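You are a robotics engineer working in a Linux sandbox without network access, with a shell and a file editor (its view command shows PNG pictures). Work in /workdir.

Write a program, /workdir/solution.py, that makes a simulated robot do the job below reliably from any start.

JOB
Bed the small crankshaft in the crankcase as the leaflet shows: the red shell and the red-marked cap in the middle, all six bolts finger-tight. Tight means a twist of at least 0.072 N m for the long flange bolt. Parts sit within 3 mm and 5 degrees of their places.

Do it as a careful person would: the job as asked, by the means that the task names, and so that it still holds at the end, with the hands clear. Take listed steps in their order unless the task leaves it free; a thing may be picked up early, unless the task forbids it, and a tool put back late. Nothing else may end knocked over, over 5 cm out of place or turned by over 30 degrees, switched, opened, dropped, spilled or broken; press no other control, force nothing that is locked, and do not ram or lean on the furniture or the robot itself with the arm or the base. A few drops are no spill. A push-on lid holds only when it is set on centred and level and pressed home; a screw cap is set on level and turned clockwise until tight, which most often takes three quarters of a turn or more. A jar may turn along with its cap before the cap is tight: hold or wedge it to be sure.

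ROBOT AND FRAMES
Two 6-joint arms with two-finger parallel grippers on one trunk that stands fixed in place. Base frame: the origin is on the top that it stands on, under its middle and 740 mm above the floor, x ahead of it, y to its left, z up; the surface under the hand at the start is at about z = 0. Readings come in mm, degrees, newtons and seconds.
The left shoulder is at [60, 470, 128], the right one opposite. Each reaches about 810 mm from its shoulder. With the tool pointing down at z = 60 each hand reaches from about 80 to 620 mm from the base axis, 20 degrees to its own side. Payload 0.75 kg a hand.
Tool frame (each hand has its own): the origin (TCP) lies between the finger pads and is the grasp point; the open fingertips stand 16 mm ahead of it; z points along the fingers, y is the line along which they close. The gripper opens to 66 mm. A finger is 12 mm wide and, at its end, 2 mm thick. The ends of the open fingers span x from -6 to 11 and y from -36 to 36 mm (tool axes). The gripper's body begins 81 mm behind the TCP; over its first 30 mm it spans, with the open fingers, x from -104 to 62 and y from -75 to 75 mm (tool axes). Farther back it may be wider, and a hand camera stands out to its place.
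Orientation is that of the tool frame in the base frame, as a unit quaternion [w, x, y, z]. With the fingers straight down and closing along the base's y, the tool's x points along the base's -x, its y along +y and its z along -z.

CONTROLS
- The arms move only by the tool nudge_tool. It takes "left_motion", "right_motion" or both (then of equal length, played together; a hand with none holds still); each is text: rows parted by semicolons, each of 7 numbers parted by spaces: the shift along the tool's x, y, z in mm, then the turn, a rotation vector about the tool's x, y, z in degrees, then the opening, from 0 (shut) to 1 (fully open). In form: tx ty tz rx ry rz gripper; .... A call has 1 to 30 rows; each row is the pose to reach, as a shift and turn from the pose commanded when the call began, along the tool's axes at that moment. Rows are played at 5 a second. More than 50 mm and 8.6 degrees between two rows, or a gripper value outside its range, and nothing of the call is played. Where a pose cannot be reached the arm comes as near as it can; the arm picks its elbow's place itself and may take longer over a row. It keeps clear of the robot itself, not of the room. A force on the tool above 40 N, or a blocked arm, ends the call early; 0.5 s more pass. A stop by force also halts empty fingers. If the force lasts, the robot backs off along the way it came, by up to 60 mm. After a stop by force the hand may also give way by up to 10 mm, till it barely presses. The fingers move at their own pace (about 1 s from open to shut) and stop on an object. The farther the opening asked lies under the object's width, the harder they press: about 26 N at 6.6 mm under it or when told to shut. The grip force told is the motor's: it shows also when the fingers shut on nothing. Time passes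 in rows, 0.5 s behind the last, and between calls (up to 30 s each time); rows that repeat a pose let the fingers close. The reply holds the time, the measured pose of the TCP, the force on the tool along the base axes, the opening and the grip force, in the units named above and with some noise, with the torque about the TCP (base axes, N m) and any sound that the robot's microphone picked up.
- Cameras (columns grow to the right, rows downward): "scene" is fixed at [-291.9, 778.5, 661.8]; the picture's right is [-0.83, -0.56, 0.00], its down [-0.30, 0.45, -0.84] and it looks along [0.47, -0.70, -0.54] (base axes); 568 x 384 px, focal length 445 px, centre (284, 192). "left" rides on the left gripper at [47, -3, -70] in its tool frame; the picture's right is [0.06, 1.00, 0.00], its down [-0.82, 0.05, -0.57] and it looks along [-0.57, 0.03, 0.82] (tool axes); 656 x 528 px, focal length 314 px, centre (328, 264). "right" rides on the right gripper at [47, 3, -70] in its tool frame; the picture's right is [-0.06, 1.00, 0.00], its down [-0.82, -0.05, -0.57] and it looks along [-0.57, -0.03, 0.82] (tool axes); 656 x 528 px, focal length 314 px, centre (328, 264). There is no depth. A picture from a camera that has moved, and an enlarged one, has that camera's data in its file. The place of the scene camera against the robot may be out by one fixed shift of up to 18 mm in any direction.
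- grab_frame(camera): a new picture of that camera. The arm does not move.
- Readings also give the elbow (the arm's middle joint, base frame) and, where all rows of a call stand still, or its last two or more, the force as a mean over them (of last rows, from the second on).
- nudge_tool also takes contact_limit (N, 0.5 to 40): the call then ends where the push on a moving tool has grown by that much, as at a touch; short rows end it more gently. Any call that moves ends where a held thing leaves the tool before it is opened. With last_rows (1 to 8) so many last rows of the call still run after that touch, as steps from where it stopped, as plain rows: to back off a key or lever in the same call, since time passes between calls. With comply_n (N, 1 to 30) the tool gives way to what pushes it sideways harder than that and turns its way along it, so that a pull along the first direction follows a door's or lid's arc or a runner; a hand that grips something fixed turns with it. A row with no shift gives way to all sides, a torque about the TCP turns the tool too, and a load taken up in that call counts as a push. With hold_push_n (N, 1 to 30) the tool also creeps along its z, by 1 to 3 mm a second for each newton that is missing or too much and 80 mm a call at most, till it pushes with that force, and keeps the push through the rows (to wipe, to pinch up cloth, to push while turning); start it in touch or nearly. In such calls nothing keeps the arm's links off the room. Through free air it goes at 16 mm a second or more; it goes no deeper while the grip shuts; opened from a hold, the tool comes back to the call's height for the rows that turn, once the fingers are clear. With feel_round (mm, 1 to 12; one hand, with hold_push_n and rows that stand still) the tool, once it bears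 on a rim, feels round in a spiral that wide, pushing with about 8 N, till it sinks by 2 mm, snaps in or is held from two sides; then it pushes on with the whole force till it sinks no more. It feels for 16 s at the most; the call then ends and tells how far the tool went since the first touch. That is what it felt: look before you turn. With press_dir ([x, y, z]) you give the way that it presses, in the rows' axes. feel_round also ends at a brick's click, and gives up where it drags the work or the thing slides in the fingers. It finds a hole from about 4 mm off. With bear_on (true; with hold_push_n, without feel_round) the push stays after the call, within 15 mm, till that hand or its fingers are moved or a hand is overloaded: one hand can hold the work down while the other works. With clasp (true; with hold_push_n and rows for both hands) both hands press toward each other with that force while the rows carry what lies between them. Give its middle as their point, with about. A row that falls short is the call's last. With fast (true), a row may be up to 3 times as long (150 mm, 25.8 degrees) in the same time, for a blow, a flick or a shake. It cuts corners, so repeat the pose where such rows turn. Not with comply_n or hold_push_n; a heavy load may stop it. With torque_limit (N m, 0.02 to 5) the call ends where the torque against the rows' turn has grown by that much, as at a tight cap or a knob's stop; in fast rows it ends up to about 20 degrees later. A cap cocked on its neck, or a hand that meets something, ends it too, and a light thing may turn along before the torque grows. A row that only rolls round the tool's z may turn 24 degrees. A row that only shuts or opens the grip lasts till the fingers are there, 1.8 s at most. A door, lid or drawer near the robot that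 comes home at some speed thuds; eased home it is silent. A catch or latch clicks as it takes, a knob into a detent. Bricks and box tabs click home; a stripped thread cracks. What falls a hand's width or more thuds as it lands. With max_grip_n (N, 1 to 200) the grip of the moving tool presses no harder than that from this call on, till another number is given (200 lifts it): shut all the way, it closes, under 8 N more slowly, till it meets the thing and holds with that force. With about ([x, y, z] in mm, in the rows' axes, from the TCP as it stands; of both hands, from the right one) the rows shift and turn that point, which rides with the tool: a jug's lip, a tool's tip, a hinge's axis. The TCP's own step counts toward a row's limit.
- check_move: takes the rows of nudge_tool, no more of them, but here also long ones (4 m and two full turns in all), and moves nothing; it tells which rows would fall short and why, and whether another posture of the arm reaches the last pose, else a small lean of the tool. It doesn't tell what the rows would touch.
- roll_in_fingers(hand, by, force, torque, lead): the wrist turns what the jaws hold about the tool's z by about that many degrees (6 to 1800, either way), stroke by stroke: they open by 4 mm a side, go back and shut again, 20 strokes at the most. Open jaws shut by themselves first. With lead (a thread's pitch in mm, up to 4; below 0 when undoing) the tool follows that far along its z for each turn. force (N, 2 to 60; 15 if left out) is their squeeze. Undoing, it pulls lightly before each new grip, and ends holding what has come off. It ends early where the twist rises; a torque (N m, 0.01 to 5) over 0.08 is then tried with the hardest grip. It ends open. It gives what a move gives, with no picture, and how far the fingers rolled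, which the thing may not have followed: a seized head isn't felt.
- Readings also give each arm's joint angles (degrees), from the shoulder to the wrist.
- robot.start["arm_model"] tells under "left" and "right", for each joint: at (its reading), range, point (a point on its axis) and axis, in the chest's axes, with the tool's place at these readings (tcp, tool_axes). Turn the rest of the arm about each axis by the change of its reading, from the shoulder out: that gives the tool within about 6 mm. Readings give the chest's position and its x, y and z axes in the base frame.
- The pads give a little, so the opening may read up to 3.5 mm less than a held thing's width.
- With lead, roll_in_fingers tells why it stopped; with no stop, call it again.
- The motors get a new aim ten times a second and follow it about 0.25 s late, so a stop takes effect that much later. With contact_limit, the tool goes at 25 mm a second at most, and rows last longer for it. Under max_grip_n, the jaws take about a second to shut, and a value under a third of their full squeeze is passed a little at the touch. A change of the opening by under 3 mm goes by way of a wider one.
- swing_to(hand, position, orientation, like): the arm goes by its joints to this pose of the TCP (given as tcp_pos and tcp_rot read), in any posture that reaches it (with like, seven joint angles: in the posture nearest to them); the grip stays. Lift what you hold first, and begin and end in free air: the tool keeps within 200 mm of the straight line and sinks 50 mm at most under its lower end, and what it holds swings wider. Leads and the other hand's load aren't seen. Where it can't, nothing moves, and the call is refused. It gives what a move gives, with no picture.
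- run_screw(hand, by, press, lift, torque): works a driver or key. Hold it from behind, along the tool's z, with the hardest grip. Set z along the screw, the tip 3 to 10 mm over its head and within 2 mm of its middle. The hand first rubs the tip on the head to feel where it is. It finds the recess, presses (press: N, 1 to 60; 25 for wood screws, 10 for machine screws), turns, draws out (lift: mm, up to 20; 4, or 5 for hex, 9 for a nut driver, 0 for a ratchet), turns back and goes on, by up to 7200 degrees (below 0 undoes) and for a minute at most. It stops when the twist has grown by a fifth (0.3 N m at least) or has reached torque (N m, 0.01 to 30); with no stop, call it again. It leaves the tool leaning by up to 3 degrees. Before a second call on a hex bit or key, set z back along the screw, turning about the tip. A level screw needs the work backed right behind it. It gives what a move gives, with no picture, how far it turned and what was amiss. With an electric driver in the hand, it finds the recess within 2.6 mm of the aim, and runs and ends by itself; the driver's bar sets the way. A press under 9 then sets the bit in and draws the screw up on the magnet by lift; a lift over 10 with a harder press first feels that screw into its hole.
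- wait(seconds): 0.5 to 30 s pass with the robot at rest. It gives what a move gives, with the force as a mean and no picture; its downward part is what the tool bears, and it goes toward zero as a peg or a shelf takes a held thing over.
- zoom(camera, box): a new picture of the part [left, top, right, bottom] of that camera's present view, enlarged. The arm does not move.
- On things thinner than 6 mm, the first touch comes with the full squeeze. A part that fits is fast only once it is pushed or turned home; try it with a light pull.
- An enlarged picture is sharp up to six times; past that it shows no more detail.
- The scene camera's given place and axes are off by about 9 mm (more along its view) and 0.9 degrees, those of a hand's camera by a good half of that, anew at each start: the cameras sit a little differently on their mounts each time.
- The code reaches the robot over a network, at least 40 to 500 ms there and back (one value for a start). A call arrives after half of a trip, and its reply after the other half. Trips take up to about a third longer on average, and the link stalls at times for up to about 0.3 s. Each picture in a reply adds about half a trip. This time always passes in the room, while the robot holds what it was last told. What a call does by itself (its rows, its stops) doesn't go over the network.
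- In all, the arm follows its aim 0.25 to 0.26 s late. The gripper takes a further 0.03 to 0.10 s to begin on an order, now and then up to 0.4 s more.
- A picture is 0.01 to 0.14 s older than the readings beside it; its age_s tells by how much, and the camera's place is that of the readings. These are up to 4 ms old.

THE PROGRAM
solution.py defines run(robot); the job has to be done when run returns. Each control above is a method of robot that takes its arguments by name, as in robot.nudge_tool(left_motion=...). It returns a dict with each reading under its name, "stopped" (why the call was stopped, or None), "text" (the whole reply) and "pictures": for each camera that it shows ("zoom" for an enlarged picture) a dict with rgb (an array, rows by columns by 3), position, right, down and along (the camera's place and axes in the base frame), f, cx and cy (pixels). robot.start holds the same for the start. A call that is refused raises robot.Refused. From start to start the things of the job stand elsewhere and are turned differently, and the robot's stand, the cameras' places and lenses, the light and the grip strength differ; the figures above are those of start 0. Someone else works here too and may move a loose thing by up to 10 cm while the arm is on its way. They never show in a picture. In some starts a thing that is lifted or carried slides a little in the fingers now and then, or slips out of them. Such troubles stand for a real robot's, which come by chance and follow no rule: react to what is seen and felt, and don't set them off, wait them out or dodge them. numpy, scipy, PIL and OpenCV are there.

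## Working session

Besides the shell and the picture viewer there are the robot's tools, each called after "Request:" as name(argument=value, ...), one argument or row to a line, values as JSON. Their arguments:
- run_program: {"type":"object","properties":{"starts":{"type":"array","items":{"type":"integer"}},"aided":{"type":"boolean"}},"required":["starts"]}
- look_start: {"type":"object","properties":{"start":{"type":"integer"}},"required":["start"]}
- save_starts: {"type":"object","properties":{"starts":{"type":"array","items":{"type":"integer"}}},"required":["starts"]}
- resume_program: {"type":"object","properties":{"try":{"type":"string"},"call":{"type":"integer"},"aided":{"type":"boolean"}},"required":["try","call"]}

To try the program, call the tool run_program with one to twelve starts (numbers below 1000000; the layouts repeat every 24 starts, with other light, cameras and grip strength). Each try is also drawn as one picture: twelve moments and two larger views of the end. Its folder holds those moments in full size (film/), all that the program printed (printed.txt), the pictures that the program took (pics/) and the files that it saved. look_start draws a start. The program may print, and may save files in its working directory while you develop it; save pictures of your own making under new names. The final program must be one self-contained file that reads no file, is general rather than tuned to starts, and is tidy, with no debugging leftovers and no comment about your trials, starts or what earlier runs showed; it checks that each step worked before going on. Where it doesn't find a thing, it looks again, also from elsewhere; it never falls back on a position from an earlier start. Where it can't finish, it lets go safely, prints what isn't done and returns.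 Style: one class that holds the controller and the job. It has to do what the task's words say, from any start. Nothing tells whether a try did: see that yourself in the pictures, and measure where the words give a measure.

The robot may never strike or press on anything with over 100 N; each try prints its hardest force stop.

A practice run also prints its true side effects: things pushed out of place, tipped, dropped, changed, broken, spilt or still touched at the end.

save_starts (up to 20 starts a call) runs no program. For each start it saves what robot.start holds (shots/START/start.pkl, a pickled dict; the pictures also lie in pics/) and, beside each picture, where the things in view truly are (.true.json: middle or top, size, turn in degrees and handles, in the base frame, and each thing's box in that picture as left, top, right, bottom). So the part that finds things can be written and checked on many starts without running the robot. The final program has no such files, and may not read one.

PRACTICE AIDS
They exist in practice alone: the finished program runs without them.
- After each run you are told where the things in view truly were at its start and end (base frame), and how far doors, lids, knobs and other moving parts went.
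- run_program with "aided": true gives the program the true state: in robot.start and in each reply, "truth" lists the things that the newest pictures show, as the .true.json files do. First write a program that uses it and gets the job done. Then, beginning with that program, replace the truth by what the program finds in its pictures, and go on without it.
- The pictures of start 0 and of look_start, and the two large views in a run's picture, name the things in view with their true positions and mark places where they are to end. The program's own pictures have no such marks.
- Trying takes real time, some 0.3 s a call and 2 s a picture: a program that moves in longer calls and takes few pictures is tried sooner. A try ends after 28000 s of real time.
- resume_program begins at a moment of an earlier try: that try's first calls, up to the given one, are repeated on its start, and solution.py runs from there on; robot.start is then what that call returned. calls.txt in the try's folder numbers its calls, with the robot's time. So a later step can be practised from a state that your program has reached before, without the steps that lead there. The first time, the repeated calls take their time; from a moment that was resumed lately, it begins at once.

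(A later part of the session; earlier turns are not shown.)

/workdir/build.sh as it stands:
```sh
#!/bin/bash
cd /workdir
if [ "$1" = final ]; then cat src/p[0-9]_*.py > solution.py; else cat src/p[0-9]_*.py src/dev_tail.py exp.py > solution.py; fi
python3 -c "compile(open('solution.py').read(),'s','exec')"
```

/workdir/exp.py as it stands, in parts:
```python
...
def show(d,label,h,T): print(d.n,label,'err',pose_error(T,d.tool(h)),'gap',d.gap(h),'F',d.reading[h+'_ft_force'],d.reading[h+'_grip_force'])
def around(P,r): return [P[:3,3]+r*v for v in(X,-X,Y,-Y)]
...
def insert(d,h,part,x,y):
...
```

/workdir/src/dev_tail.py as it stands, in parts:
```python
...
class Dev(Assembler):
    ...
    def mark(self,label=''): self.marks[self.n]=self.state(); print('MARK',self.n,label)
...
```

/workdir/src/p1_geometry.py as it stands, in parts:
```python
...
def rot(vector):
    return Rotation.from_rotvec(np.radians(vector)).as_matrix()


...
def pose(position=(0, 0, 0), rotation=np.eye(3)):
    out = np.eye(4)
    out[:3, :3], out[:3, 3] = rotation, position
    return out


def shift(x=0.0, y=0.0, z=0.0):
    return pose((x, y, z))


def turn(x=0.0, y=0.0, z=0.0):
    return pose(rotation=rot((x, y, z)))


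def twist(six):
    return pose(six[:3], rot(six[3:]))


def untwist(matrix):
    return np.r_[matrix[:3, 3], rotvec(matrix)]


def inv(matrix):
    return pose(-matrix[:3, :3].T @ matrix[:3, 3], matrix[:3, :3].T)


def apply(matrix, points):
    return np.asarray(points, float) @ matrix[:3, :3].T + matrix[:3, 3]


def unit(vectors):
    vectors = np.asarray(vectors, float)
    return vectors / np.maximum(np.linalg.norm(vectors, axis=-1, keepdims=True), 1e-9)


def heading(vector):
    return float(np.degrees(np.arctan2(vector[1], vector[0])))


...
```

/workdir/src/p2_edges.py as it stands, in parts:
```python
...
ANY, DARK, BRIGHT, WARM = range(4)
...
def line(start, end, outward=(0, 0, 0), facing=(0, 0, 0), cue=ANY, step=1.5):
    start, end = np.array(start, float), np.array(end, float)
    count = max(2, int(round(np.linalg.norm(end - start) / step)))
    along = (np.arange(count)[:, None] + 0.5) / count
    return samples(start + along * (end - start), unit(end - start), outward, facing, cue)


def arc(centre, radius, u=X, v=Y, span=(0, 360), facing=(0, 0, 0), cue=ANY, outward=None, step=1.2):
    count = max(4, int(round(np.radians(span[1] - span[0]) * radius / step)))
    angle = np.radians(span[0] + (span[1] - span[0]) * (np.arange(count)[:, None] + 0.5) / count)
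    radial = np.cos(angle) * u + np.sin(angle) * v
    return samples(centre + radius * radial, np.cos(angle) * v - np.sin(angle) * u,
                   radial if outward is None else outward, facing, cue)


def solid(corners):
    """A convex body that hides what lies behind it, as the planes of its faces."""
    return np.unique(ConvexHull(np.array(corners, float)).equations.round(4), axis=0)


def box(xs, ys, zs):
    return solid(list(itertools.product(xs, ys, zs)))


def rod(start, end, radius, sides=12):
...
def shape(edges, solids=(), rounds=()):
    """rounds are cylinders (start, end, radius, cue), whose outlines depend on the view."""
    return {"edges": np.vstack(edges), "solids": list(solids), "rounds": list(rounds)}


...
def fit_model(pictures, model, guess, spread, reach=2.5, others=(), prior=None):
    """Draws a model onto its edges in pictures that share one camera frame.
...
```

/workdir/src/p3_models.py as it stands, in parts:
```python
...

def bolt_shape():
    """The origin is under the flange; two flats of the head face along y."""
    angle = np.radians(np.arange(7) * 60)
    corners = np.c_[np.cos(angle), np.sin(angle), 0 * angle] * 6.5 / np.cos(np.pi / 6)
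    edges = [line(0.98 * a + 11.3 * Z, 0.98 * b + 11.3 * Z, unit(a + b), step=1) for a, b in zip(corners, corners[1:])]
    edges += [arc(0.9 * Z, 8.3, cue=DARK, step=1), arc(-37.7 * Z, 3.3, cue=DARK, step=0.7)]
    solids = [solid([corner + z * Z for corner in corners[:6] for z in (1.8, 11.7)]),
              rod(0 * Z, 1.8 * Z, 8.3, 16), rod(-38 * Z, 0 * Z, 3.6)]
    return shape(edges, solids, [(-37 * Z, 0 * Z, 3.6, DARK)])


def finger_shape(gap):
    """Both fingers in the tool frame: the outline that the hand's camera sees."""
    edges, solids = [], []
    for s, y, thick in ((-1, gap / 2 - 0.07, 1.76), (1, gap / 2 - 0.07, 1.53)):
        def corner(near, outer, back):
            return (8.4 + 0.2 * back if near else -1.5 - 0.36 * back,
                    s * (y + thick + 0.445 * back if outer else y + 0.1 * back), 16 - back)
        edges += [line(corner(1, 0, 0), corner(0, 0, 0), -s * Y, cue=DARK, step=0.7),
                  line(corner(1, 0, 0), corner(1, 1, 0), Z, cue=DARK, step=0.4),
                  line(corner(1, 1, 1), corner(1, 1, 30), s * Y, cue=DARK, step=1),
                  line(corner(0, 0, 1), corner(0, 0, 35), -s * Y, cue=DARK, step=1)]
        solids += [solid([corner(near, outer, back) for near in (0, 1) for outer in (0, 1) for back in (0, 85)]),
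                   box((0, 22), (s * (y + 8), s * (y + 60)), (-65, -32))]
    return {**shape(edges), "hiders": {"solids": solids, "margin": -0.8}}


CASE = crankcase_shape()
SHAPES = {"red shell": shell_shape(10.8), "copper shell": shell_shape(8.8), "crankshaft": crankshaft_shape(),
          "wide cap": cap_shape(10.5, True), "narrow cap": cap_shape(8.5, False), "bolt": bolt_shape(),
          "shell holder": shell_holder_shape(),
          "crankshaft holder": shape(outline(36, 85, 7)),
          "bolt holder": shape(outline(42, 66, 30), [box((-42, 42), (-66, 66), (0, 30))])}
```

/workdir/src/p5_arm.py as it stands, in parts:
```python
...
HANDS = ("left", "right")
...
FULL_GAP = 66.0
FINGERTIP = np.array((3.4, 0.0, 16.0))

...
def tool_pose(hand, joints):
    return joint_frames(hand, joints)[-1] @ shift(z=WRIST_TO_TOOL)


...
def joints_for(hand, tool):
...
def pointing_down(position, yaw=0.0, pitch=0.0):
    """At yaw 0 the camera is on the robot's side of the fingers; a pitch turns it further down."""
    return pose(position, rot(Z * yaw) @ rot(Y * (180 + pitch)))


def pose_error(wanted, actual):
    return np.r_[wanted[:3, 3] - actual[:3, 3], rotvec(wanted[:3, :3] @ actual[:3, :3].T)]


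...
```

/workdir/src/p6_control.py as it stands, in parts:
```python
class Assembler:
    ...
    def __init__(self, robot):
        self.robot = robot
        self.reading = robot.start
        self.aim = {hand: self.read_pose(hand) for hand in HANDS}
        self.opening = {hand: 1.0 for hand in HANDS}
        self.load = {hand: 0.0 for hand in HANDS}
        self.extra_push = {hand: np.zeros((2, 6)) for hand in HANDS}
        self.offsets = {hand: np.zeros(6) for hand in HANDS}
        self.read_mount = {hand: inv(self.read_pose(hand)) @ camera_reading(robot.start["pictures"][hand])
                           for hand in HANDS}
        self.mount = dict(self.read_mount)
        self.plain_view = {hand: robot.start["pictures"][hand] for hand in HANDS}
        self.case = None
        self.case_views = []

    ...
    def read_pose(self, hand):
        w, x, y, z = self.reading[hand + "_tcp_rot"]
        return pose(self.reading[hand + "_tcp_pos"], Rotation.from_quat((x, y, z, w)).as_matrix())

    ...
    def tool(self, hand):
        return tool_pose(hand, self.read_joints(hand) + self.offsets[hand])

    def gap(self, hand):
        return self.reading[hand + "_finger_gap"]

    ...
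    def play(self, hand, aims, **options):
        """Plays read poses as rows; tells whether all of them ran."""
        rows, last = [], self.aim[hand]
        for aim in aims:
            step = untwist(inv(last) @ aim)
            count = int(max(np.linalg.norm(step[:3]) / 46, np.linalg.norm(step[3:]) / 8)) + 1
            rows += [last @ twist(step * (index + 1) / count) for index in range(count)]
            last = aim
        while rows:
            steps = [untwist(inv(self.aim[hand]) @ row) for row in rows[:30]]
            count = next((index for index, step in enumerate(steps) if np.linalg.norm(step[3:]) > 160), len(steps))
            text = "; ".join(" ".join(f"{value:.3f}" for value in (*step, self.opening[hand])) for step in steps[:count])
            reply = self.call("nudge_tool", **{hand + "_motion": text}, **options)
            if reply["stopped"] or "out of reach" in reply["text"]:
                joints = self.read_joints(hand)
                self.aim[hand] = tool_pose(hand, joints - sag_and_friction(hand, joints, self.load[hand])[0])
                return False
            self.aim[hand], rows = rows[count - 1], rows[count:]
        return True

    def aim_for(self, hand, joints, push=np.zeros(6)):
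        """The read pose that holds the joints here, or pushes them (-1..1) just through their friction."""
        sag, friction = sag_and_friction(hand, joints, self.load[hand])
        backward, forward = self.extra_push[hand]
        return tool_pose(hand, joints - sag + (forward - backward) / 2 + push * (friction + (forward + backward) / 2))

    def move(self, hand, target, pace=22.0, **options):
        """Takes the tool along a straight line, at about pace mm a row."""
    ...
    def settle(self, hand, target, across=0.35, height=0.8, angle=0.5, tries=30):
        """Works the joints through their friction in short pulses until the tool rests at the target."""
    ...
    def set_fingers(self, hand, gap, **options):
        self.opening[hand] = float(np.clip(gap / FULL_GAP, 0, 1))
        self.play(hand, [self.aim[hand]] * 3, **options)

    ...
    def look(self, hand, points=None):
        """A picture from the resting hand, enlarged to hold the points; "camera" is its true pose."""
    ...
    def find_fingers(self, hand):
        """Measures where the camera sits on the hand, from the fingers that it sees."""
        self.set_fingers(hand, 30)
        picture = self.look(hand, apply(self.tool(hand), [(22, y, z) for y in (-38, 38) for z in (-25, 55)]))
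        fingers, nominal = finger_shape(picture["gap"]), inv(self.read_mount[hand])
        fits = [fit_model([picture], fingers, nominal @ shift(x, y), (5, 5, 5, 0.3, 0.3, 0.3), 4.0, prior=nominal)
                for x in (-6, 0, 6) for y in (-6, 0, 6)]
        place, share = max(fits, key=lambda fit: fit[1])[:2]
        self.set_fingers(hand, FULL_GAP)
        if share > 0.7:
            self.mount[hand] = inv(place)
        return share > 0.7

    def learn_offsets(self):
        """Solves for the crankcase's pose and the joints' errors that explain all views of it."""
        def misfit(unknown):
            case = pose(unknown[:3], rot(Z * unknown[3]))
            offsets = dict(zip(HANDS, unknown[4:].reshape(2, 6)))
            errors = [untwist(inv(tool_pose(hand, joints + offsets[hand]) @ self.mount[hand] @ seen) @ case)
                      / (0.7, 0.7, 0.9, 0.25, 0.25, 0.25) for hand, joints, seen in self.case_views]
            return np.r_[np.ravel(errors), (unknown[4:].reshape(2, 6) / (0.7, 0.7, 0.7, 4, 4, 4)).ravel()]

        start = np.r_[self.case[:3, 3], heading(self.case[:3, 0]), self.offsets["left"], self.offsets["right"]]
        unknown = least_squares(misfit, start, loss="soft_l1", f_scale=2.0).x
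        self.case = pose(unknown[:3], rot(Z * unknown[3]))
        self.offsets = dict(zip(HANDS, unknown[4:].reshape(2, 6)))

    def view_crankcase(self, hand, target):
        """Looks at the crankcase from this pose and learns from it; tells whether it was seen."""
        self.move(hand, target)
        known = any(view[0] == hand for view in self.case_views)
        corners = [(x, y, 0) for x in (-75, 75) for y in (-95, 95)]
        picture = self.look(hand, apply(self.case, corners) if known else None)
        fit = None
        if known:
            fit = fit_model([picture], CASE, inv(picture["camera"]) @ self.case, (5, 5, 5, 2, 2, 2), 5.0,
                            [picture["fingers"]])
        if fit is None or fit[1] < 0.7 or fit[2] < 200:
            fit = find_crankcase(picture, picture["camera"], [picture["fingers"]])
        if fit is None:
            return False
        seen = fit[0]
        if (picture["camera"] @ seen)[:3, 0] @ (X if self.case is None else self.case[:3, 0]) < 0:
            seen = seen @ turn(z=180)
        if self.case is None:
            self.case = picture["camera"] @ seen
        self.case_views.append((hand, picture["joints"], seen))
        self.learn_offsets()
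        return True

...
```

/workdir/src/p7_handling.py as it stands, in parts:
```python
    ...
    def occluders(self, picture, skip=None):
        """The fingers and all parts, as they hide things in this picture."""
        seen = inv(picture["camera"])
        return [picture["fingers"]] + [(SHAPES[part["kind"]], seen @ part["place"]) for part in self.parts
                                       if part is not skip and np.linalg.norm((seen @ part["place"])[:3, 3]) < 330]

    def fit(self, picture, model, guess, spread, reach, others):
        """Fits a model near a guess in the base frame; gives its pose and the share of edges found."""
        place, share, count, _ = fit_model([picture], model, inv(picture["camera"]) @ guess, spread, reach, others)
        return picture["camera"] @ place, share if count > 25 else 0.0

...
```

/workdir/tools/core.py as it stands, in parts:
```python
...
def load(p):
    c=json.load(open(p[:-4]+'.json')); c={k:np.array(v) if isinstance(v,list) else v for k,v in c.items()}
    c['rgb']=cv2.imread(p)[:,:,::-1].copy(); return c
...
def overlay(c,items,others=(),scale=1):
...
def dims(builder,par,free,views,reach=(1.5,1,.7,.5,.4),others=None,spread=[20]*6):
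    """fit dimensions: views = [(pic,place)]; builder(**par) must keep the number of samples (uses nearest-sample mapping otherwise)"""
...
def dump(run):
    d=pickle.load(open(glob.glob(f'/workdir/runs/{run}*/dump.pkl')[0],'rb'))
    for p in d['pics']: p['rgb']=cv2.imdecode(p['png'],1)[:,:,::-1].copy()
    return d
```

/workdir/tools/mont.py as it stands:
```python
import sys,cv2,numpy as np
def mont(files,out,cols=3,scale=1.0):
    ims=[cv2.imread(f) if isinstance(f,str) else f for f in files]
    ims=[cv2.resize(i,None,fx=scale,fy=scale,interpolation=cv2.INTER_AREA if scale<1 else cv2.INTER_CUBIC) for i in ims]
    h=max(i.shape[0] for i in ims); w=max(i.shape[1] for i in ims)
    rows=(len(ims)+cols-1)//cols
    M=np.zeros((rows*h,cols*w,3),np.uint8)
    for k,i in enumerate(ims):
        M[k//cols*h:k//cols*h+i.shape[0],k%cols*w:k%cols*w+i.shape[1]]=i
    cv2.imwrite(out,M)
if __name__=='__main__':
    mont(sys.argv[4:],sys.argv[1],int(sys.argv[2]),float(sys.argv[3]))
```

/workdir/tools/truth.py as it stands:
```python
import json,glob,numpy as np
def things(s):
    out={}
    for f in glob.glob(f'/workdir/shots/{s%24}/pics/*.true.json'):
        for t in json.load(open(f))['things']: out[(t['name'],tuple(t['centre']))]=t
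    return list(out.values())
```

View /workdir/view/a.png

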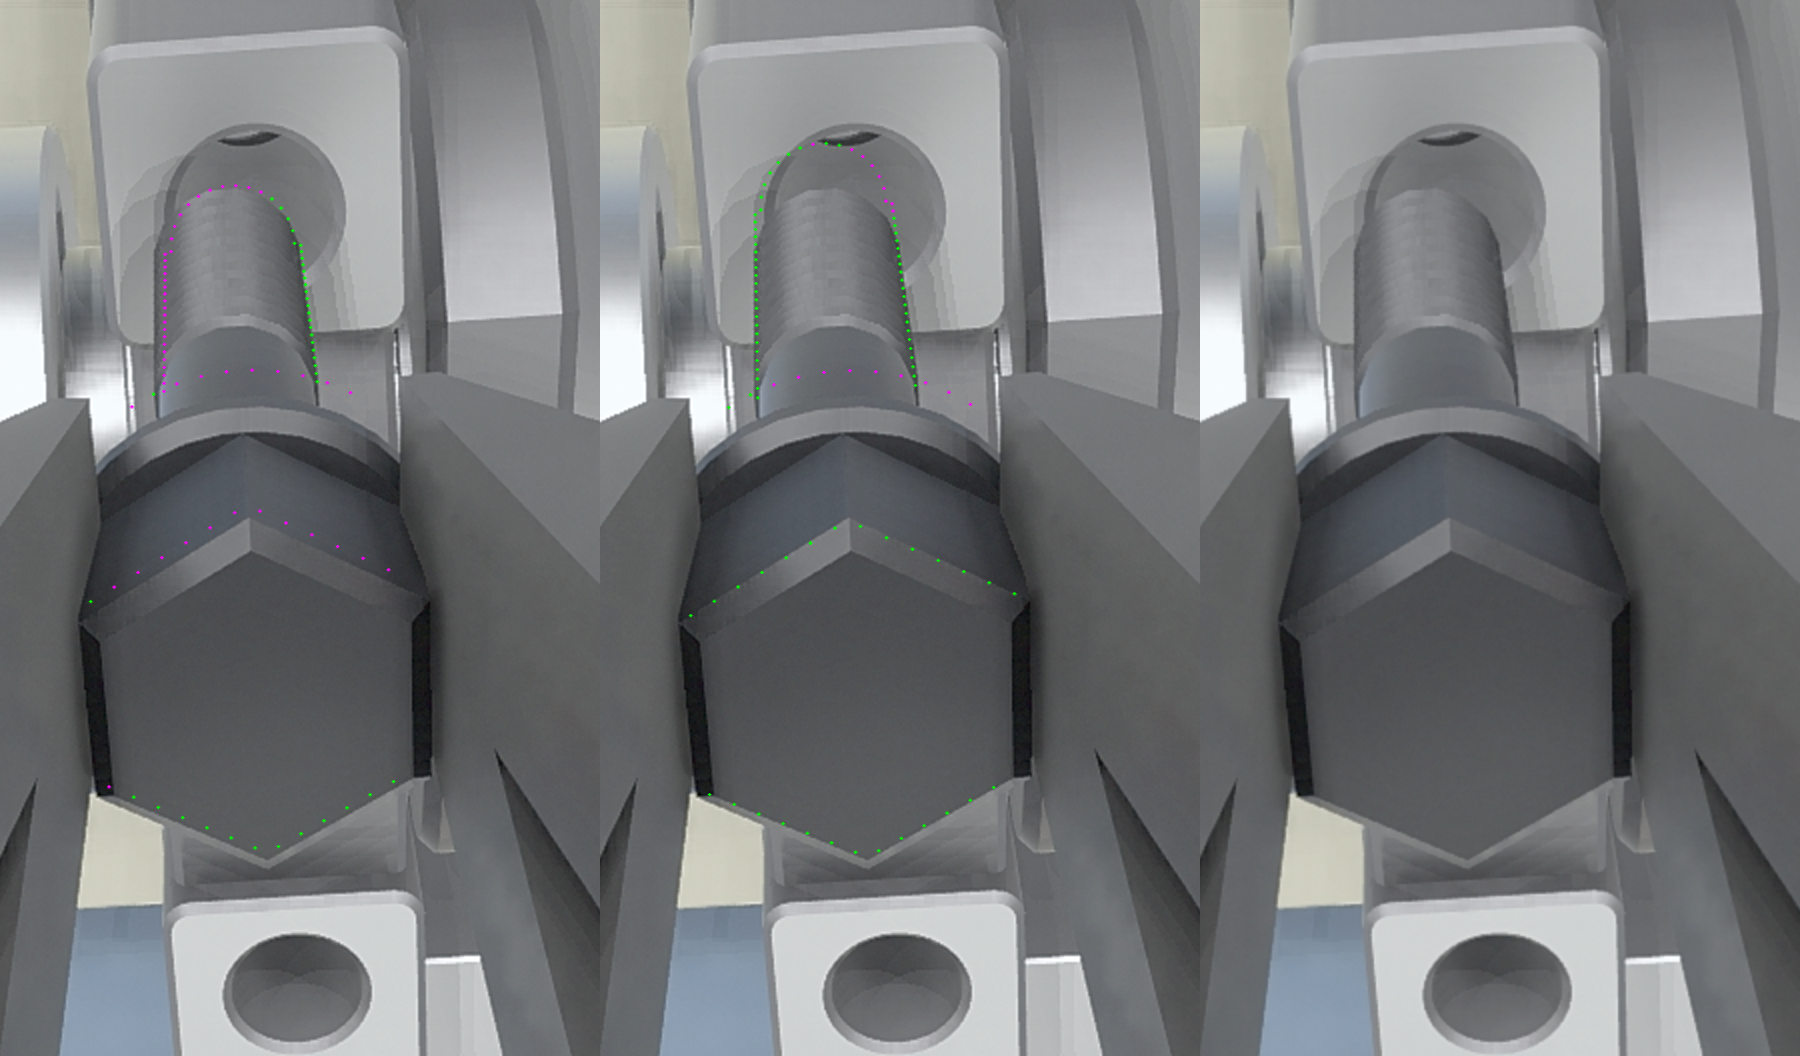

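```bash
cd /workdir && python3 - <<'E'
import sys; sys.path.insert(0,'/workdir/tools')
from core import *
from truth import things
seen=set()
for t in things(3):
    if t['name'] not in seen: seen.add(t['name']); print(t['name'],t['centre'],t['size'],t['yaw'])
for s in (11,16):
    print(s,[(t['name'][:12],t['centre'],t['yaw']) for t in things(s) if 'bolt' not in t['name'] or 'holder' in t['name']])
import os
D=dump('020'); P={p['n']:p for p in D['pics']}; p=P[457]
g=(255*(p['rgb']/255.)**.55).astype(np.uint8)[150:400,210:450,::-1]
st=D['marks'][486]; 
M=fit_model([p],SHAPES['bolt'],inv(p['camera'])@pose((80.06-3.59,-149.79-.22,42.5),rot(Z*-12)),(2,2,.3,.3,.3,5),1.5,[p['fingers']])[0]
o=overlay(dict(p,rgb=(255*(p['rgb']/255.)**.55).astype(np.uint8)),[(SHAPES['bolt'],M)],[],3)[450:1200,630:1350]
os.remove('view/a.png'); mont([cv2.resize(g,None,fx=3,fy=3,interpolation=cv2.INTER_CUBIC),o],'view/a.png',2,1)
E
```

```text
small crankshaft [231.0, 415.0, 42.0] [189.0, 62.0, 53.0] -65.0
copper bearing shell [39.0, 258.0, 21.0] [18.0, 34.0, 17.0] -95.0
narrow main cap [207.0, -182.0, 14.0] [17.0, 72.0, 28.0] -77.0
red bearing shell [29.0, 155.0, 21.0] [22.0, 34.0, 17.0] -95.0
wide main cap [257.0, -88.0, 14.0] [21.0, 72.0, 28.0] -109.0
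long flange bolt [61.0, -240.0, 29.0] [17.0, 17.0, 50.0] -102.0
leaflet [460.0, 7.0, 133.0] [420.0, 193.0, 265.0] -103.0
crankshaft holder [235.0, 406.0, 19.0] [170.0, 72.0, 37.0] -65.0
long bolt holder [48.0, -190.0, 15.0] [132.0, 84.0, 30.0] -102.0
shell holder [34.0, 206.0, 12.0] [144.0, 52.0, 24.0] -95.0
11 [('small cranks', [47.0, -249.0, 42.0], 83.0), ('copper beari', [261.0, -265.0, 21.0], 110.0), ('narrow main ', [37.0, 295.0, 14.0], 100.0), ('red bearing ', [226.0, -167.0, 21.0], 110.0), ('wide main ca', [65.0, 211.0, 14.0], 92.0), ('copper beari', [244.0, -216.0, 21.0], 110.0), ('narrow main ', [209.0, 245.0, 14.0], 54.0), ('long bolt ho', [318.0, 197.0, 15.0], 89.0), ('shell holder', [244.0, -216.0, 12.0], 110.0), ('crankshaft h', [48.0, -240.0, 19.0], 83.0)]
16 [('small cranks', [60.0, -247.0, 42.0], 100.0), ('copper beari', [168.0, -287.0, 21.0], 59.0), ('narrow main ', [-26.0, 273.0, 14.0], 68.0), ('red bearing ', [222.0, -197.0, 21.0], 59.0), ('wide main ca', [80.0, 193.0, 14.0], 104.0), ('copper beari', [195.0, -242.0, 21.0], 59.0), ('narrow main ', [166.0, 270.0, 14.0], 82.0), ('long bolt ho', [294.0, 199.0, 15.0], 57.0), ('shell holder', [195.0, -242.0, 12.0], 59.0), ('crankshaft h', [58.0, -237.0, 19.0], 100.0)]
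```

View /workdir/view/a.png

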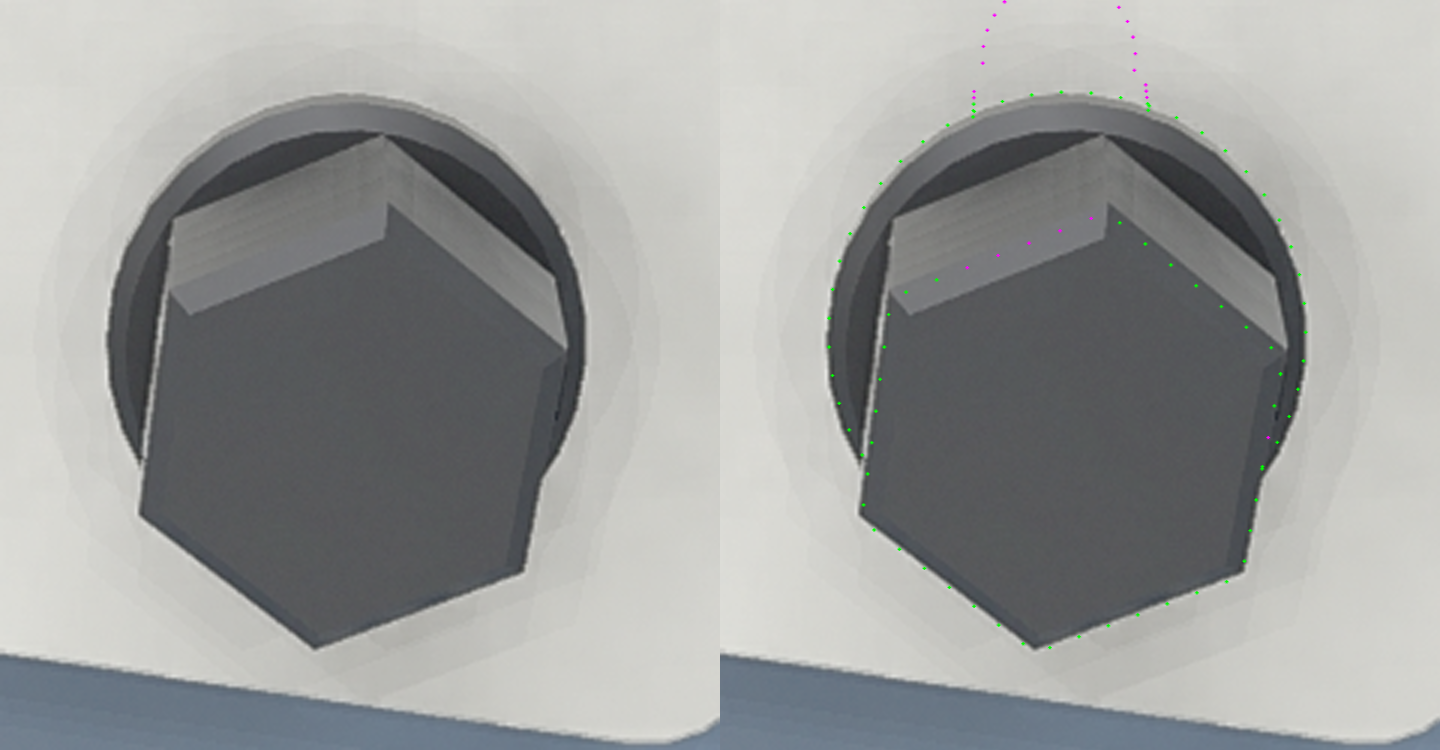

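```bash
cd /workdir && cat > tools/fitbolt.py <<'E'
import sys; sys.path.insert(0,'/workdir/tools')
from core import *
import os
def bolt2(R=8.4,f1=1.0,r2=7.6,f2=2.0,af=6.5,h1=8.8,top=9.6,ins=.8,L=40,rs=3.8,rt=3.0,ch=.8):
    angle = np.radians(np.arange(7) * 60)
    c = np.c_[np.cos(angle), np.sin(angle), 0 * angle] / np.cos(np.pi / 6)
    edges=[]
    for a,b in zip(c,c[1:]):
        n=unit(a+b)
        edges+=[line(af*a+h1*Z,af*b+h1*Z,n,step=1),line((af-ins)*a+top*Z,(af-ins)*b+top*Z,n,step=1),line(af*a+f2*Z,af*b+f2*Z,n,facing=n,step=1),line(af*a+(f2+1)*Z,af*a+(h1-1)*Z,step=1)]
    edges+=[arc(0*Z,R,step=1),arc(f1*Z,R,step=1),arc(f2*Z,r2,step=1),arc(-L*Z,rt,step=.7)]
    solids=[solid([af*k+z*Z for k in c[:6] for z in(f2,h1)]+[(af-ins)*k+top*Z for k in c[:6]]),rod(0*Z,f1*Z,R+.3,24),rod((ch-L)*Z,0*Z,rs+.2)]
    return shape(edges,solids,[((ch-L)*Z,-14*Z,rs,DARK)])
D=dump('020'); P={p['n']:p for p in D['pics']}; st=D['marks'][486]; H=st['parts'][12]['held']; seen=inv(st['mount']['right'])
prior=H@inv(twist([-0.34,-0.09,0.3,-0.42,3.13,0.08]))
views=[(P[457],inv(P[457]['camera'])@pose((80.06-3.59,-149.79-.22,42.5+2.4),rot(Z*-12))),(P[470],seen@prior@shift(z=2.4))]
block=shape([line((0,0,0),(1,0,0))],[box((-40,40),(-40,40),(-45,-12.5))])
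oth=[[(block,views[0][1])],[P[470]['fingers']]]
views=[(p,fit_model([p],bolt2(),M,(1,1,.5,.3,.3,2),.7,o)[0]) for (p,M),o in zip(views,oth)]
par=dict(R=8.4,f1=1.0,r2=7.6,f2=2.0,af=6.5,h1=8.8,top=9.6,ins=.8,L=40,rs=3.8,rt=3.0,ch=.8)
par,Ms=dims(bolt2,par,['R','f1','r2','f2','h1','top','ins','rs','rt'],views,reach=(.5,.4,.3),others=oth)
for (p,M),M2 in zip(views,Ms): print(untwist(inv(M)@M2), (p['camera']@M2)[:3,3])
print(untwist(inv(seen@prior)@Ms[1]))
G=lambda p:dict(p,rgb=(255*(p['rgb']/255.)**.55).astype(np.uint8))
os.remove('view/a.png'); mont([overlay(G(P[457]),[(bolt2(**par),Ms[0])],oth[0],3)[450:1200,630:1350],overlay(G(P[470]),[(bolt2(**par),Ms[1])],oth[1],2)[100:900,350:950]],'view/a.png',2,1)
E
python3 tools/fitbolt.py
```

```text
{'R': 8.26, 'f1': 0.01, 'r2': 7.54, 'f2': 0.79, 'h1': 8.62, 'top': 9.87, 'ins': 0.63, 'rs': 4.0, 'rt': 3.0} inl 0.83
[ 0.12 -0.03 -0.04 -0.44 -0.02 -0.41] [  76.42 -150.03   44.59]
[ 1.39  0.03 -2.65 -0.11  0.02 -0.02] [129.57  14.16 143.69]
[ 1.82 -0.05  0.04 -0.45  0.17 -0.23]
```

View /workdir/view/a.png

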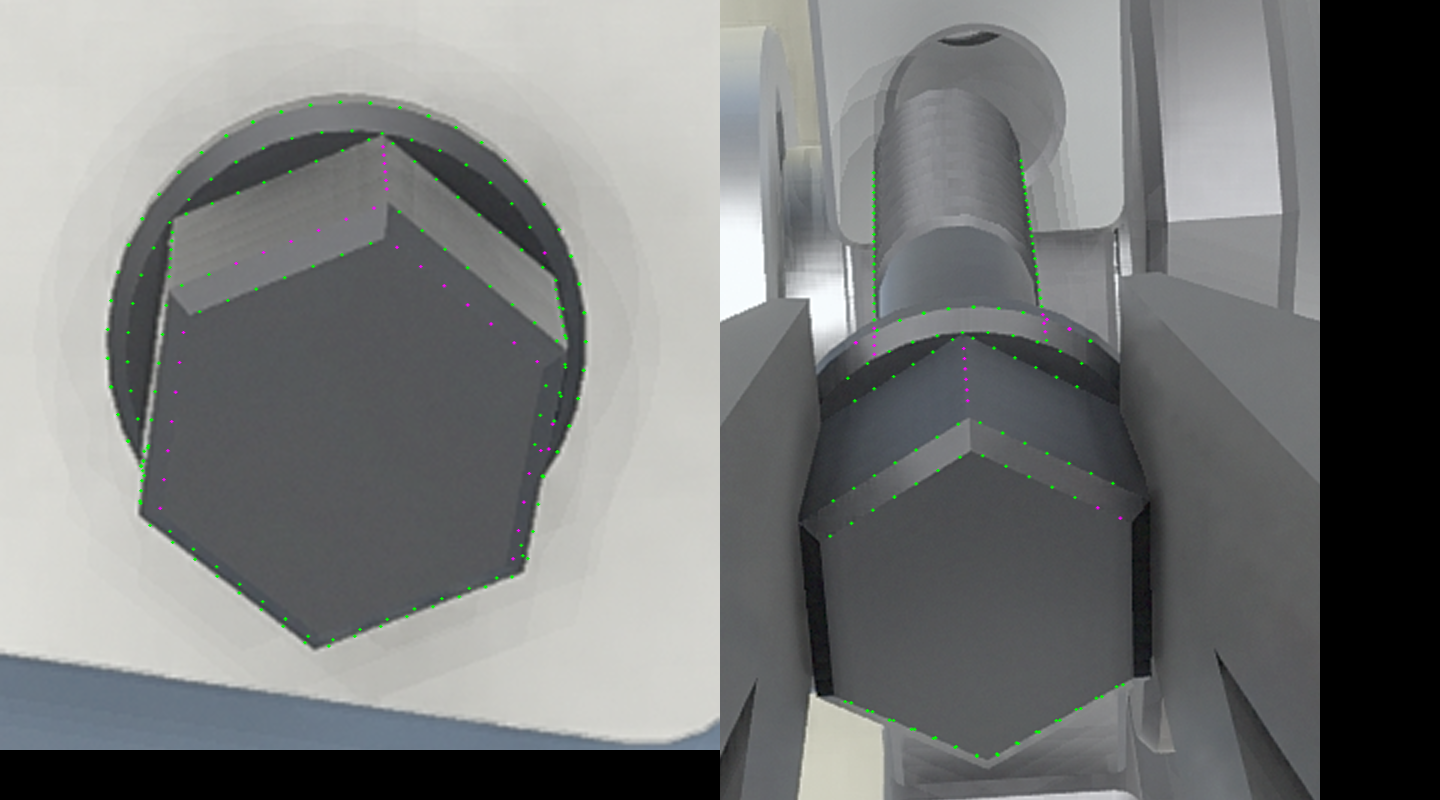

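```bash
cd /workdir && python3 - <<'E'
s=open('/workdir/src/p3_models.py').read()
old=s[s.index('def bolt_shape'):s.index('def finger_shape')]
new='''def bolt_shape():
    """The origin is under the flange; two flats of the head face along y."""
    angle = np.radians(np.arange(7) * 60)
    corners = np.c_[np.cos(angle), np.sin(angle), 0 * angle] / np.cos(np.pi / 6)
    edges = [line(flat * a + z * Z, flat * b + z * Z, unit(a + b), facing * unit(a + b), step=1)
             for a, b in zip(corners, corners[1:]) for flat, z, facing in ((6.5, 1.4, 1), (6.5, 9.2, 0), (5.87, 10.45, 0))]
    edges += [arc(0.5 * Z, 8.3, cue=DARK, step=1), arc(1.4 * Z, 7.55, step=1), arc(-39.5 * Z, 3.4, cue=DARK, step=0.7)]
    solids = [solid([flat * corner + z * Z for corner in corners[:6] for flat, z in ((6.5, 1.4), (6.5, 9.2), (5.87, 10.45))]),
              rod(0 * Z, 0.9 * Z, 8.5, 20), rod(-39 * Z, 0 * Z, 3.6)]
    return shape(edges, solids, [(-38.5 * Z, -14 * Z, 4.0, DARK)])


'''
open('/workdir/src/p3_models.py','w').write(s.replace(old,new))
E
cat exp0.py > exp.py && cat >> exp.py <<'E'
RESUME=('019',453)
def BG(z=4): return pointing_down((0,0,z))@shift(z=-16)
def experiment(d):
    h='right'; P=pose((76.42,-150.03,44),rot(Z*-12)); T=P@BG(); m=SHAPES['bolt']
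    block=shape([line((0,0,0),(1,0,0))],[box((-40,40),(-40,40),(-45,-14))])
    def see(P,label,blk=True):
        pic=d.look(h,apply(P,[(0,12,20),(0,-12,-60),(12,0,10)])); seen=inv(pic['camera']); oth=[pic['fingers']]+[(block,seen@P)]*blk
        F,sh=max([d.fit(pic,m,P@shift(x*.45,0,-x),(2,2,4,.3,.3,5),1.2,oth) for x in(-3,0,3)],key=lambda f:f[1]); print(d.n,label,round(sh,2),untwist(inv(P)@F)); return pic
    d.move(h,shift(z=110)@T); d.set_fingers(h,24)
    for z in(80,40,16,0):
        d.move(h,shift(z=z)@T,8); d.settle(h,shift(z=z)@T,.4,.6,.4); see(P,z)
    H=inv(d.tool(h))@P; d.set_fingers(h,0); show(d,'shut',h,T); see(P,'shut')
    d.move(h,shift(z=32)@T,4); see(d.tool(h)@H,'lifted',0); d.move(h,shift(z=100)@T); see(d.tool(h)@H,'high',0)
    d.move(h,shift(y=-100,z=100)@T); d.move(h,shift(z=100)@T); see(d.tool(h)@H,'carried',0)
E
./build.sh
```

```text
(no output)
```

Request:
resume_program(
  try="019_start3",
  call=453,
)

```text
start 3: the program ran to its end; ended at 976 s after 53 calls; force stops 0; side effects: ck bolt1 is still touched; picture: runs/021_start3/film.png
truly, at the start (base frame, mm): small crankshaft middle [231.0, 415.0, 42.0], turned -65.0 degrees; copper bearing shell middle [39.0, 258.0, 21.0], turned -95.0 degrees; narrow main cap middle [207.0, -182.0, 14.0], turned -77.0 degrees; red bearing shell middle [29.0, 155.0, 21.0], turned -95.0 degrees; wide main cap middle [257.0, -88.0, 14.0], turned -109.0 degrees; copper bearing shell middle [34.0, 206.0, 21.0], turned -95.0 degrees; narrow main cap middle [202.0, -272.0, 14.0], turned -62.0 degrees; long flange bolt middle [61.0, -240.0, 29.0], turned -102.0 degrees; leaflet middle [460.0, 7.0, 133.0], turned -103.0 degrees; crankshaft holder middle [235.0, 406.0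, 19.0], turned -65.0 degrees; long bolt holder middle [48.0, -190.0, 15.0], turned -102.0 degrees; shell holder middle [34.0, 206.0, 12.0], turned -95.0 degrees
truly, at the end (base frame, mm): small crankshaft middle [160.0, 89.0, 72.0], turned -90.0 degrees; copper bearing shell middle [160.0, 146.0, 63.0], turned -90.0 degrees; narrow main cap middle [160.0, 145.0, 86.0], turned -90.0 degrees; wide main cap middle [160.0, 79.0, 86.0], turned -90.0 degrees; narrow main cap middle [160.0, 15.0, 86.0], turned -90.0 degrees; long flange bolt middle [36.0, -140.0, 29.0], turned -102.0 degrees; long flange bolt middle [81.0, -151.0, 128.0], turned -102.0 degrees; long flange bolt middle [26.0, -185.0, 29.0], turned -102.0 degrees; long flange bolt middle [71.0, -195.0, 29.0], turned -102.0 degrees; long flange bolt middle [16.0, -230.0, 29.0], turned -102.0 degrees; long flange bolt middle [61.0, -240.0, 29.0], turned -102.0 degrees; long bolt holder middle [48.0, -190.0, 15.0], turned -102.0 degrees; crankshaft holder middle [235.0, 406.0, 19.0], turned -65.0 degrees; shell holder middle [34.0, 205.0, 12.0], turned -95.0 degrees; leaflet middle [460.0, 7.0, 133.0], turned -103.0 degrees
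462 80 0.93 [-0.44  0.19 -0.56 -0.05  0.05 -0.1 ]
466 40 0.84 [-0.01  0.43  0.25 -0.05  0.02 -0.19]
484 16 0.88 [ 0.67  0.37 -0.07 -0.04 -0.04 -0.19]
493 0 0.89 [ 0.9   0.41 -0.06 -0.04 -0.07 -0.19]
494 shut err [-0.75  0.19 -0.19  0.1   0.03  0.08] gap 12.1 F [0.2, -1.9, -0.1] 23.1
496 shut 0.76 [-2.08 -0.14  4.76  0.06 -0.02 -0.35]
499 lifted 0.82 [ 0.01  0.22  0.   -0.03 -0.05 -0.37]
502 high 0.8 [ 0.08  0.7   0.41 -0.02 -0.03 -0.34]
506 carried 0.81 [ 0.07  0.6   0.63 -0.02 -0.03 -0.43]
```

```bash
cd /workdir
cat > tools/mounttest.py <<'E'
import sys; sys.path.insert(0,'/workdir/tools')
from core import *
D=dump('021'); st=D['state']
def learn(st,sig):
    views=st['case_views']; tip=pose(FINGERTIP)
    def mounts(u): return {h:tip@twist(u[16:].reshape(2,6)[i])@inv(tip)@st['mount'][h] for i,h in enumerate(HANDS)}
    def misfit(u):
        case=pose(u[:3],rot(Z*u[3])); off=dict(zip(HANDS,u[4:16].reshape(2,6))); m=mounts(u)
        e=[untwist(inv(tool_pose(h,j+off[h])@m[h]@s)@case)/(0.7,0.7,0.9,0.25,0.25,0.25) for h,j,s in views]
        return np.r_[np.ravel(e),(u[4:16].reshape(2,6)/(0.7,0.7,0.7,4,4,4)).ravel(),(u[16:].reshape(2,6)/sig).ravel()]
    r=least_squares(misfit,np.r_[st['case'][:3,3],0,st['offsets']['left'],st['offsets']['right'],np.zeros(12)],loss='soft_l1',f_scale=2.0); u=r.x
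    e=r.fun[:6*len(views)].reshape(-1,6)*(0.7,0.7,0.9,0.25,0.25,0.25)
    print('case',u[:4],'rms',np.sqrt((e**2).mean(0))); print(u[4:].reshape(4,6))
    return dict(zip(HANDS,u[4:16].reshape(2,6))),mounts(u)
P=pose((76.42,-150.03,44),rot(Z*-12)); block=shape([line((0,0,0),(1,0,0))],[box((-40,40),(-40,40),(-45,-14))])
for sig in (np.ones(6)*1e-3,(.4,.3,.8,.5,.5,.25),(1,1,2,1,1,.5)):
    off,m=learn(st,np.array(sig))
    for p in D['pics'][:4]:
        seen=inv(p['camera'])@P; M=fit_model([p],SHAPES['bolt'],seen,(2,2,.5,.3,.3,5),1.2,[p['fingers'],(block,seen)])[0]
        print('   ',(tool_pose('right',p['joints']+off['right'])@m['right']@M)[:3,3])
E
python3 tools/mounttest.py
```

```text
case [154.52  80.85  71.97   0.36] rms [0.62 0.37 0.48 0.16 0.33 0.04]
[[-0.65  0.17 -0.2   1.54  1.23 -2.3 ]
 [ 0.18 -0.47 -0.15  0.56  0.43 -1.39]
 [-0.   -0.    0.    0.    0.   -0.  ]
 [-0.    0.   -0.   -0.   -0.   -0.  ]]
    [  75.94 -149.74   43.85]
    [  76.56 -149.62   44.06]
    [  77.12 -149.8    44.  ]
    [  77.35 -149.81   44.  ]
case [153.93  80.71  71.79   0.24] rms [0.37 0.31 0.35 0.05 0.24 0.03]
[[-0.81  0.1  -0.13  1.64  1.16 -2.35]
 [ 0.36 -0.41 -0.2   0.4   0.62 -1.08]
 [-0.28 -0.04  0.08  0.02  0.2  -0.01]
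 [-0.5   0.07 -0.05 -0.41 -0.03 -0.01]]
    [  76.35 -149.88   43.84]
    [  76.77 -149.91   44.04]
    [  77.2  -150.17   43.97]
    [  77.35 -150.25   43.97]
case [153.94  80.85  71.71   0.23] rms [0.28 0.31 0.34 0.06 0.24 0.03]
[[-0.83  0.04 -0.11  1.66  1.19 -2.34]
 [ 0.38 -0.42 -0.12  0.39  0.55 -1.03]
 [-0.47 -0.07  0.43  0.02  0.23 -0.03]
 [-0.82  0.16 -0.29 -0.41 -0.   -0.02]]
    [  76.57 -149.99   43.76]
    [  76.99 -150.06   43.98]
    [  77.43 -150.36   43.93]
    [  77.58 -150.46   43.93]
```

```bash
cd /workdir && python3 - <<'E'
s=open('/workdir/src/p3_models.py').read()
s=s.replace("(8.4 + 0.2 * back if near else -1.5 - 0.36 * back,","(7.8 + 0.2 * back if near else -2.1 - 0.36 * back,")
open('/workdir/src/p3_models.py','w').write(s)
s=open('/workdir/src/p5_arm.py').read()
s=s.replace("FINGERTIP = np.array((3.4, 0.0, 16.0))","FINGERTIP = np.array((2.8, 0.0, 16.0))")
open('/workdir/src/p5_arm.py','w').write(s)
s=open('/workdir/src/p6_control.py').read()
old=s[s.index('    def learn_offsets'):s.index('    def view_crankcase')]
new='''    def learn_offsets(self):
        """Solves for the crankcase's pose and the errors of joints and mounts that explain all views of it."""
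        def unpack(unknown):
            errors = dict(zip(HANDS, unknown[4:].reshape(2, 12)))
            return (pose(unknown[:3], rot(Z * unknown[3])), {hand: errors[hand][:6] for hand in HANDS},
                    {hand: pose(FINGERTIP) @ twist(errors[hand][6:]) @ pose(-FINGERTIP) @ self.finger_mount[hand]
                     for hand in HANDS})

        def misfit(unknown):
            case, offsets, mount = unpack(unknown)
            errors = [untwist(inv(tool_pose(hand, joints + offsets[hand]) @ mount[hand] @ seen) @ case)
                      / (0.6, 0.6, 0.7, 0.2, 0.25, 0.15) for hand, joints, seen in self.case_views]
            spread = (0.7, 0.7, 0.7, 4, 4, 4, 0.5, 0.1, 0.7, 0.5, 0.5, 0.2)
            return np.r_[np.ravel(errors), (unknown[4:].reshape(2, 12) / spread).ravel()]

        start = np.r_[self.case[:3, 3], heading(self.case[:3, 0]),
                      np.ravel([np.r_[self.offsets[hand], np.zeros(6)] for hand in HANDS])]
        self.case, self.offsets, self.mount = unpack(least_squares(misfit, start, loss="soft_l1", f_scale=2.0).x)

'''
s=s.replace(old,new)
s=s.replace("        self.mount = dict(self.read_mount)\n","        self.finger_mount, self.mount = dict(self.read_mount), dict(self.read_mount)\n")
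s=s.replace("            self.mount[hand] = inv(place)\n","            self.finger_mount[hand] = self.mount[hand] = inv(place)\n")
s=s.replace("""            count = int(max(np.linalg.norm(step[:3]) / 46, np.linalg.norm(step[3:]) / 8)) + 1
""","""            longest_turn = 8 if np.abs(step[:5]).max() > 1e-6 else 23
            count = int(max(np.linalg.norm(step[:3]) / 46, np.linalg.norm(step[3:]) / longest_turn)) + 1
""")
s=s.replace("np.linalg.norm(step[3:]) > 160), len(steps))","np.linalg.norm(step[3:]) > 156), len(steps))")
open('/workdir/src/p6_control.py','w').write(s)
E
cat exp0.py > exp.py && cat >> exp.py <<'E'
RESUME=('019',453)
def BG(z=4): return pointing_down((0,0,z))@shift(z=-16)
def experiment(d):
    d.finger_mount={h:shift(x=-.6)@d.mount[h] for h in HANDS}; d.learn_offsets()
    h='right'; P=pose((76.6,-150.1,44),rot(Z*-12)); T=P@BG(); m=SHAPES['bolt']
    d.move(h,shift(z=110)@T); d.set_fingers(h,24); d.move(h,shift(z=18)@T)
    pic=d.look(h,around(P,25)); block=shape([line((0,0,0),(1,0,0))],[box((-40,40),(-40,40),(-45,-14))])
    P,sh=d.fit(pic,m,P,(2,2,.1,.2,.2,5),2,[pic['fingers'],(block,inv(pic['camera'])@P)]); print(sh,P[:3,3]); T=pose(P[:3,3],rot(Z*-12))@BG()
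    d.move(h,T,5); d.settle(h,T,.3,.6,.4); H=inv(d.tool(h))@P; H[1,3]=0; H[:3,:3]=inv(BG())[:3,:3]
    d.set_fingers(h,0); d.move(h,shift(z=32)@T,4); d.move(h,shift(z=195-T[2,3])@T)
    hole=shift(-26.5,-66,28); T=d.case@hole@inv(H); d.move(h,shift(z=195-T[2,3])@T); d.move(h,shift(z=47)@T)
    pic=d.look(h); C,sh=d.fit(pic,CASE,d.case,(3,3,.5,.3,.3,.4),2.5,d.occluders(pic)); print(d.n,'case',round(sh,2),untwist(inv(d.case)@C))
    cap=d.parts[6]; K,sh=d.fit(pic,SHAPES['narrow cap'],C@shift(y=-66),(1,1,.1,.1,.1,1),1.5,d.occluders(pic,cap)); print('cap',round(sh,2),untwist(inv(C@shift(y=-66))@K))
    T=C@hole@inv(H)
    d.move(h,shift(z=42)@T,4); d.settle(h,shift(z=42)@T,.3,1,.3); show(d,'entry',h,shift(z=42)@T)
    d.move(h,shift(z=32)@T,3); show(d,'z32',h,shift(z=32)@T)
    d.move(h,shift(z=15)@T,4); d.settle(h,shift(z=15)@T,.4,1,.4,6); show(d,'z15',h,shift(z=15)@T)
    d.move(h,shift(z=7)@T,2); show(d,'z7',h,T); d.T=T; d.mark('in')
    def at(yaw,z): return pointing_down((*T[:2,3],z),yaw)
    def rep(l): r=d.reading; print(d.n,l,'e',pose_error(T,d.tool(h))[:3],'lag',round(float(untwist(inv(d.read_pose(h))@d.aim[h])[5]),2),'gap',d.gap(h),'F',r[h+'_ft_force'][2],'M',r[h+'_wrist_torque'][2],r[h+'_grip_force'])
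    def roll(a): n=int(np.ceil(abs(a)/22.6)); d.play(h,[d.aim[h]@turn(z=a*k/n) for k in range(1,n+1)])
    yaw=0
    for k in range(24):
        z=d.tool(h)[2,3]; d.opening[h]=0.0; d.load[h]=-3
        d.play(h,[d.aim[h]]*2+[d.aim_for(h,joints_for(h,at(yaw,z-.6))-d.offsets[h])]*2)
        roll(yaw+75); rep('turned %d'%k); d.load[h]=0
        z=d.tool(h)[2,3]; d.opening[h]=22/66
        d.play(h,[d.aim_for(h,joints_for(h,at(-75,z))-d.offsets[h])]*3); roll(-180); yaw=105
        if k in(12,15): d.mark('stroke')
    d.move(h,at(0,z+40)); d.look(h)
E
./build.sh
```

```text
(no output)
```

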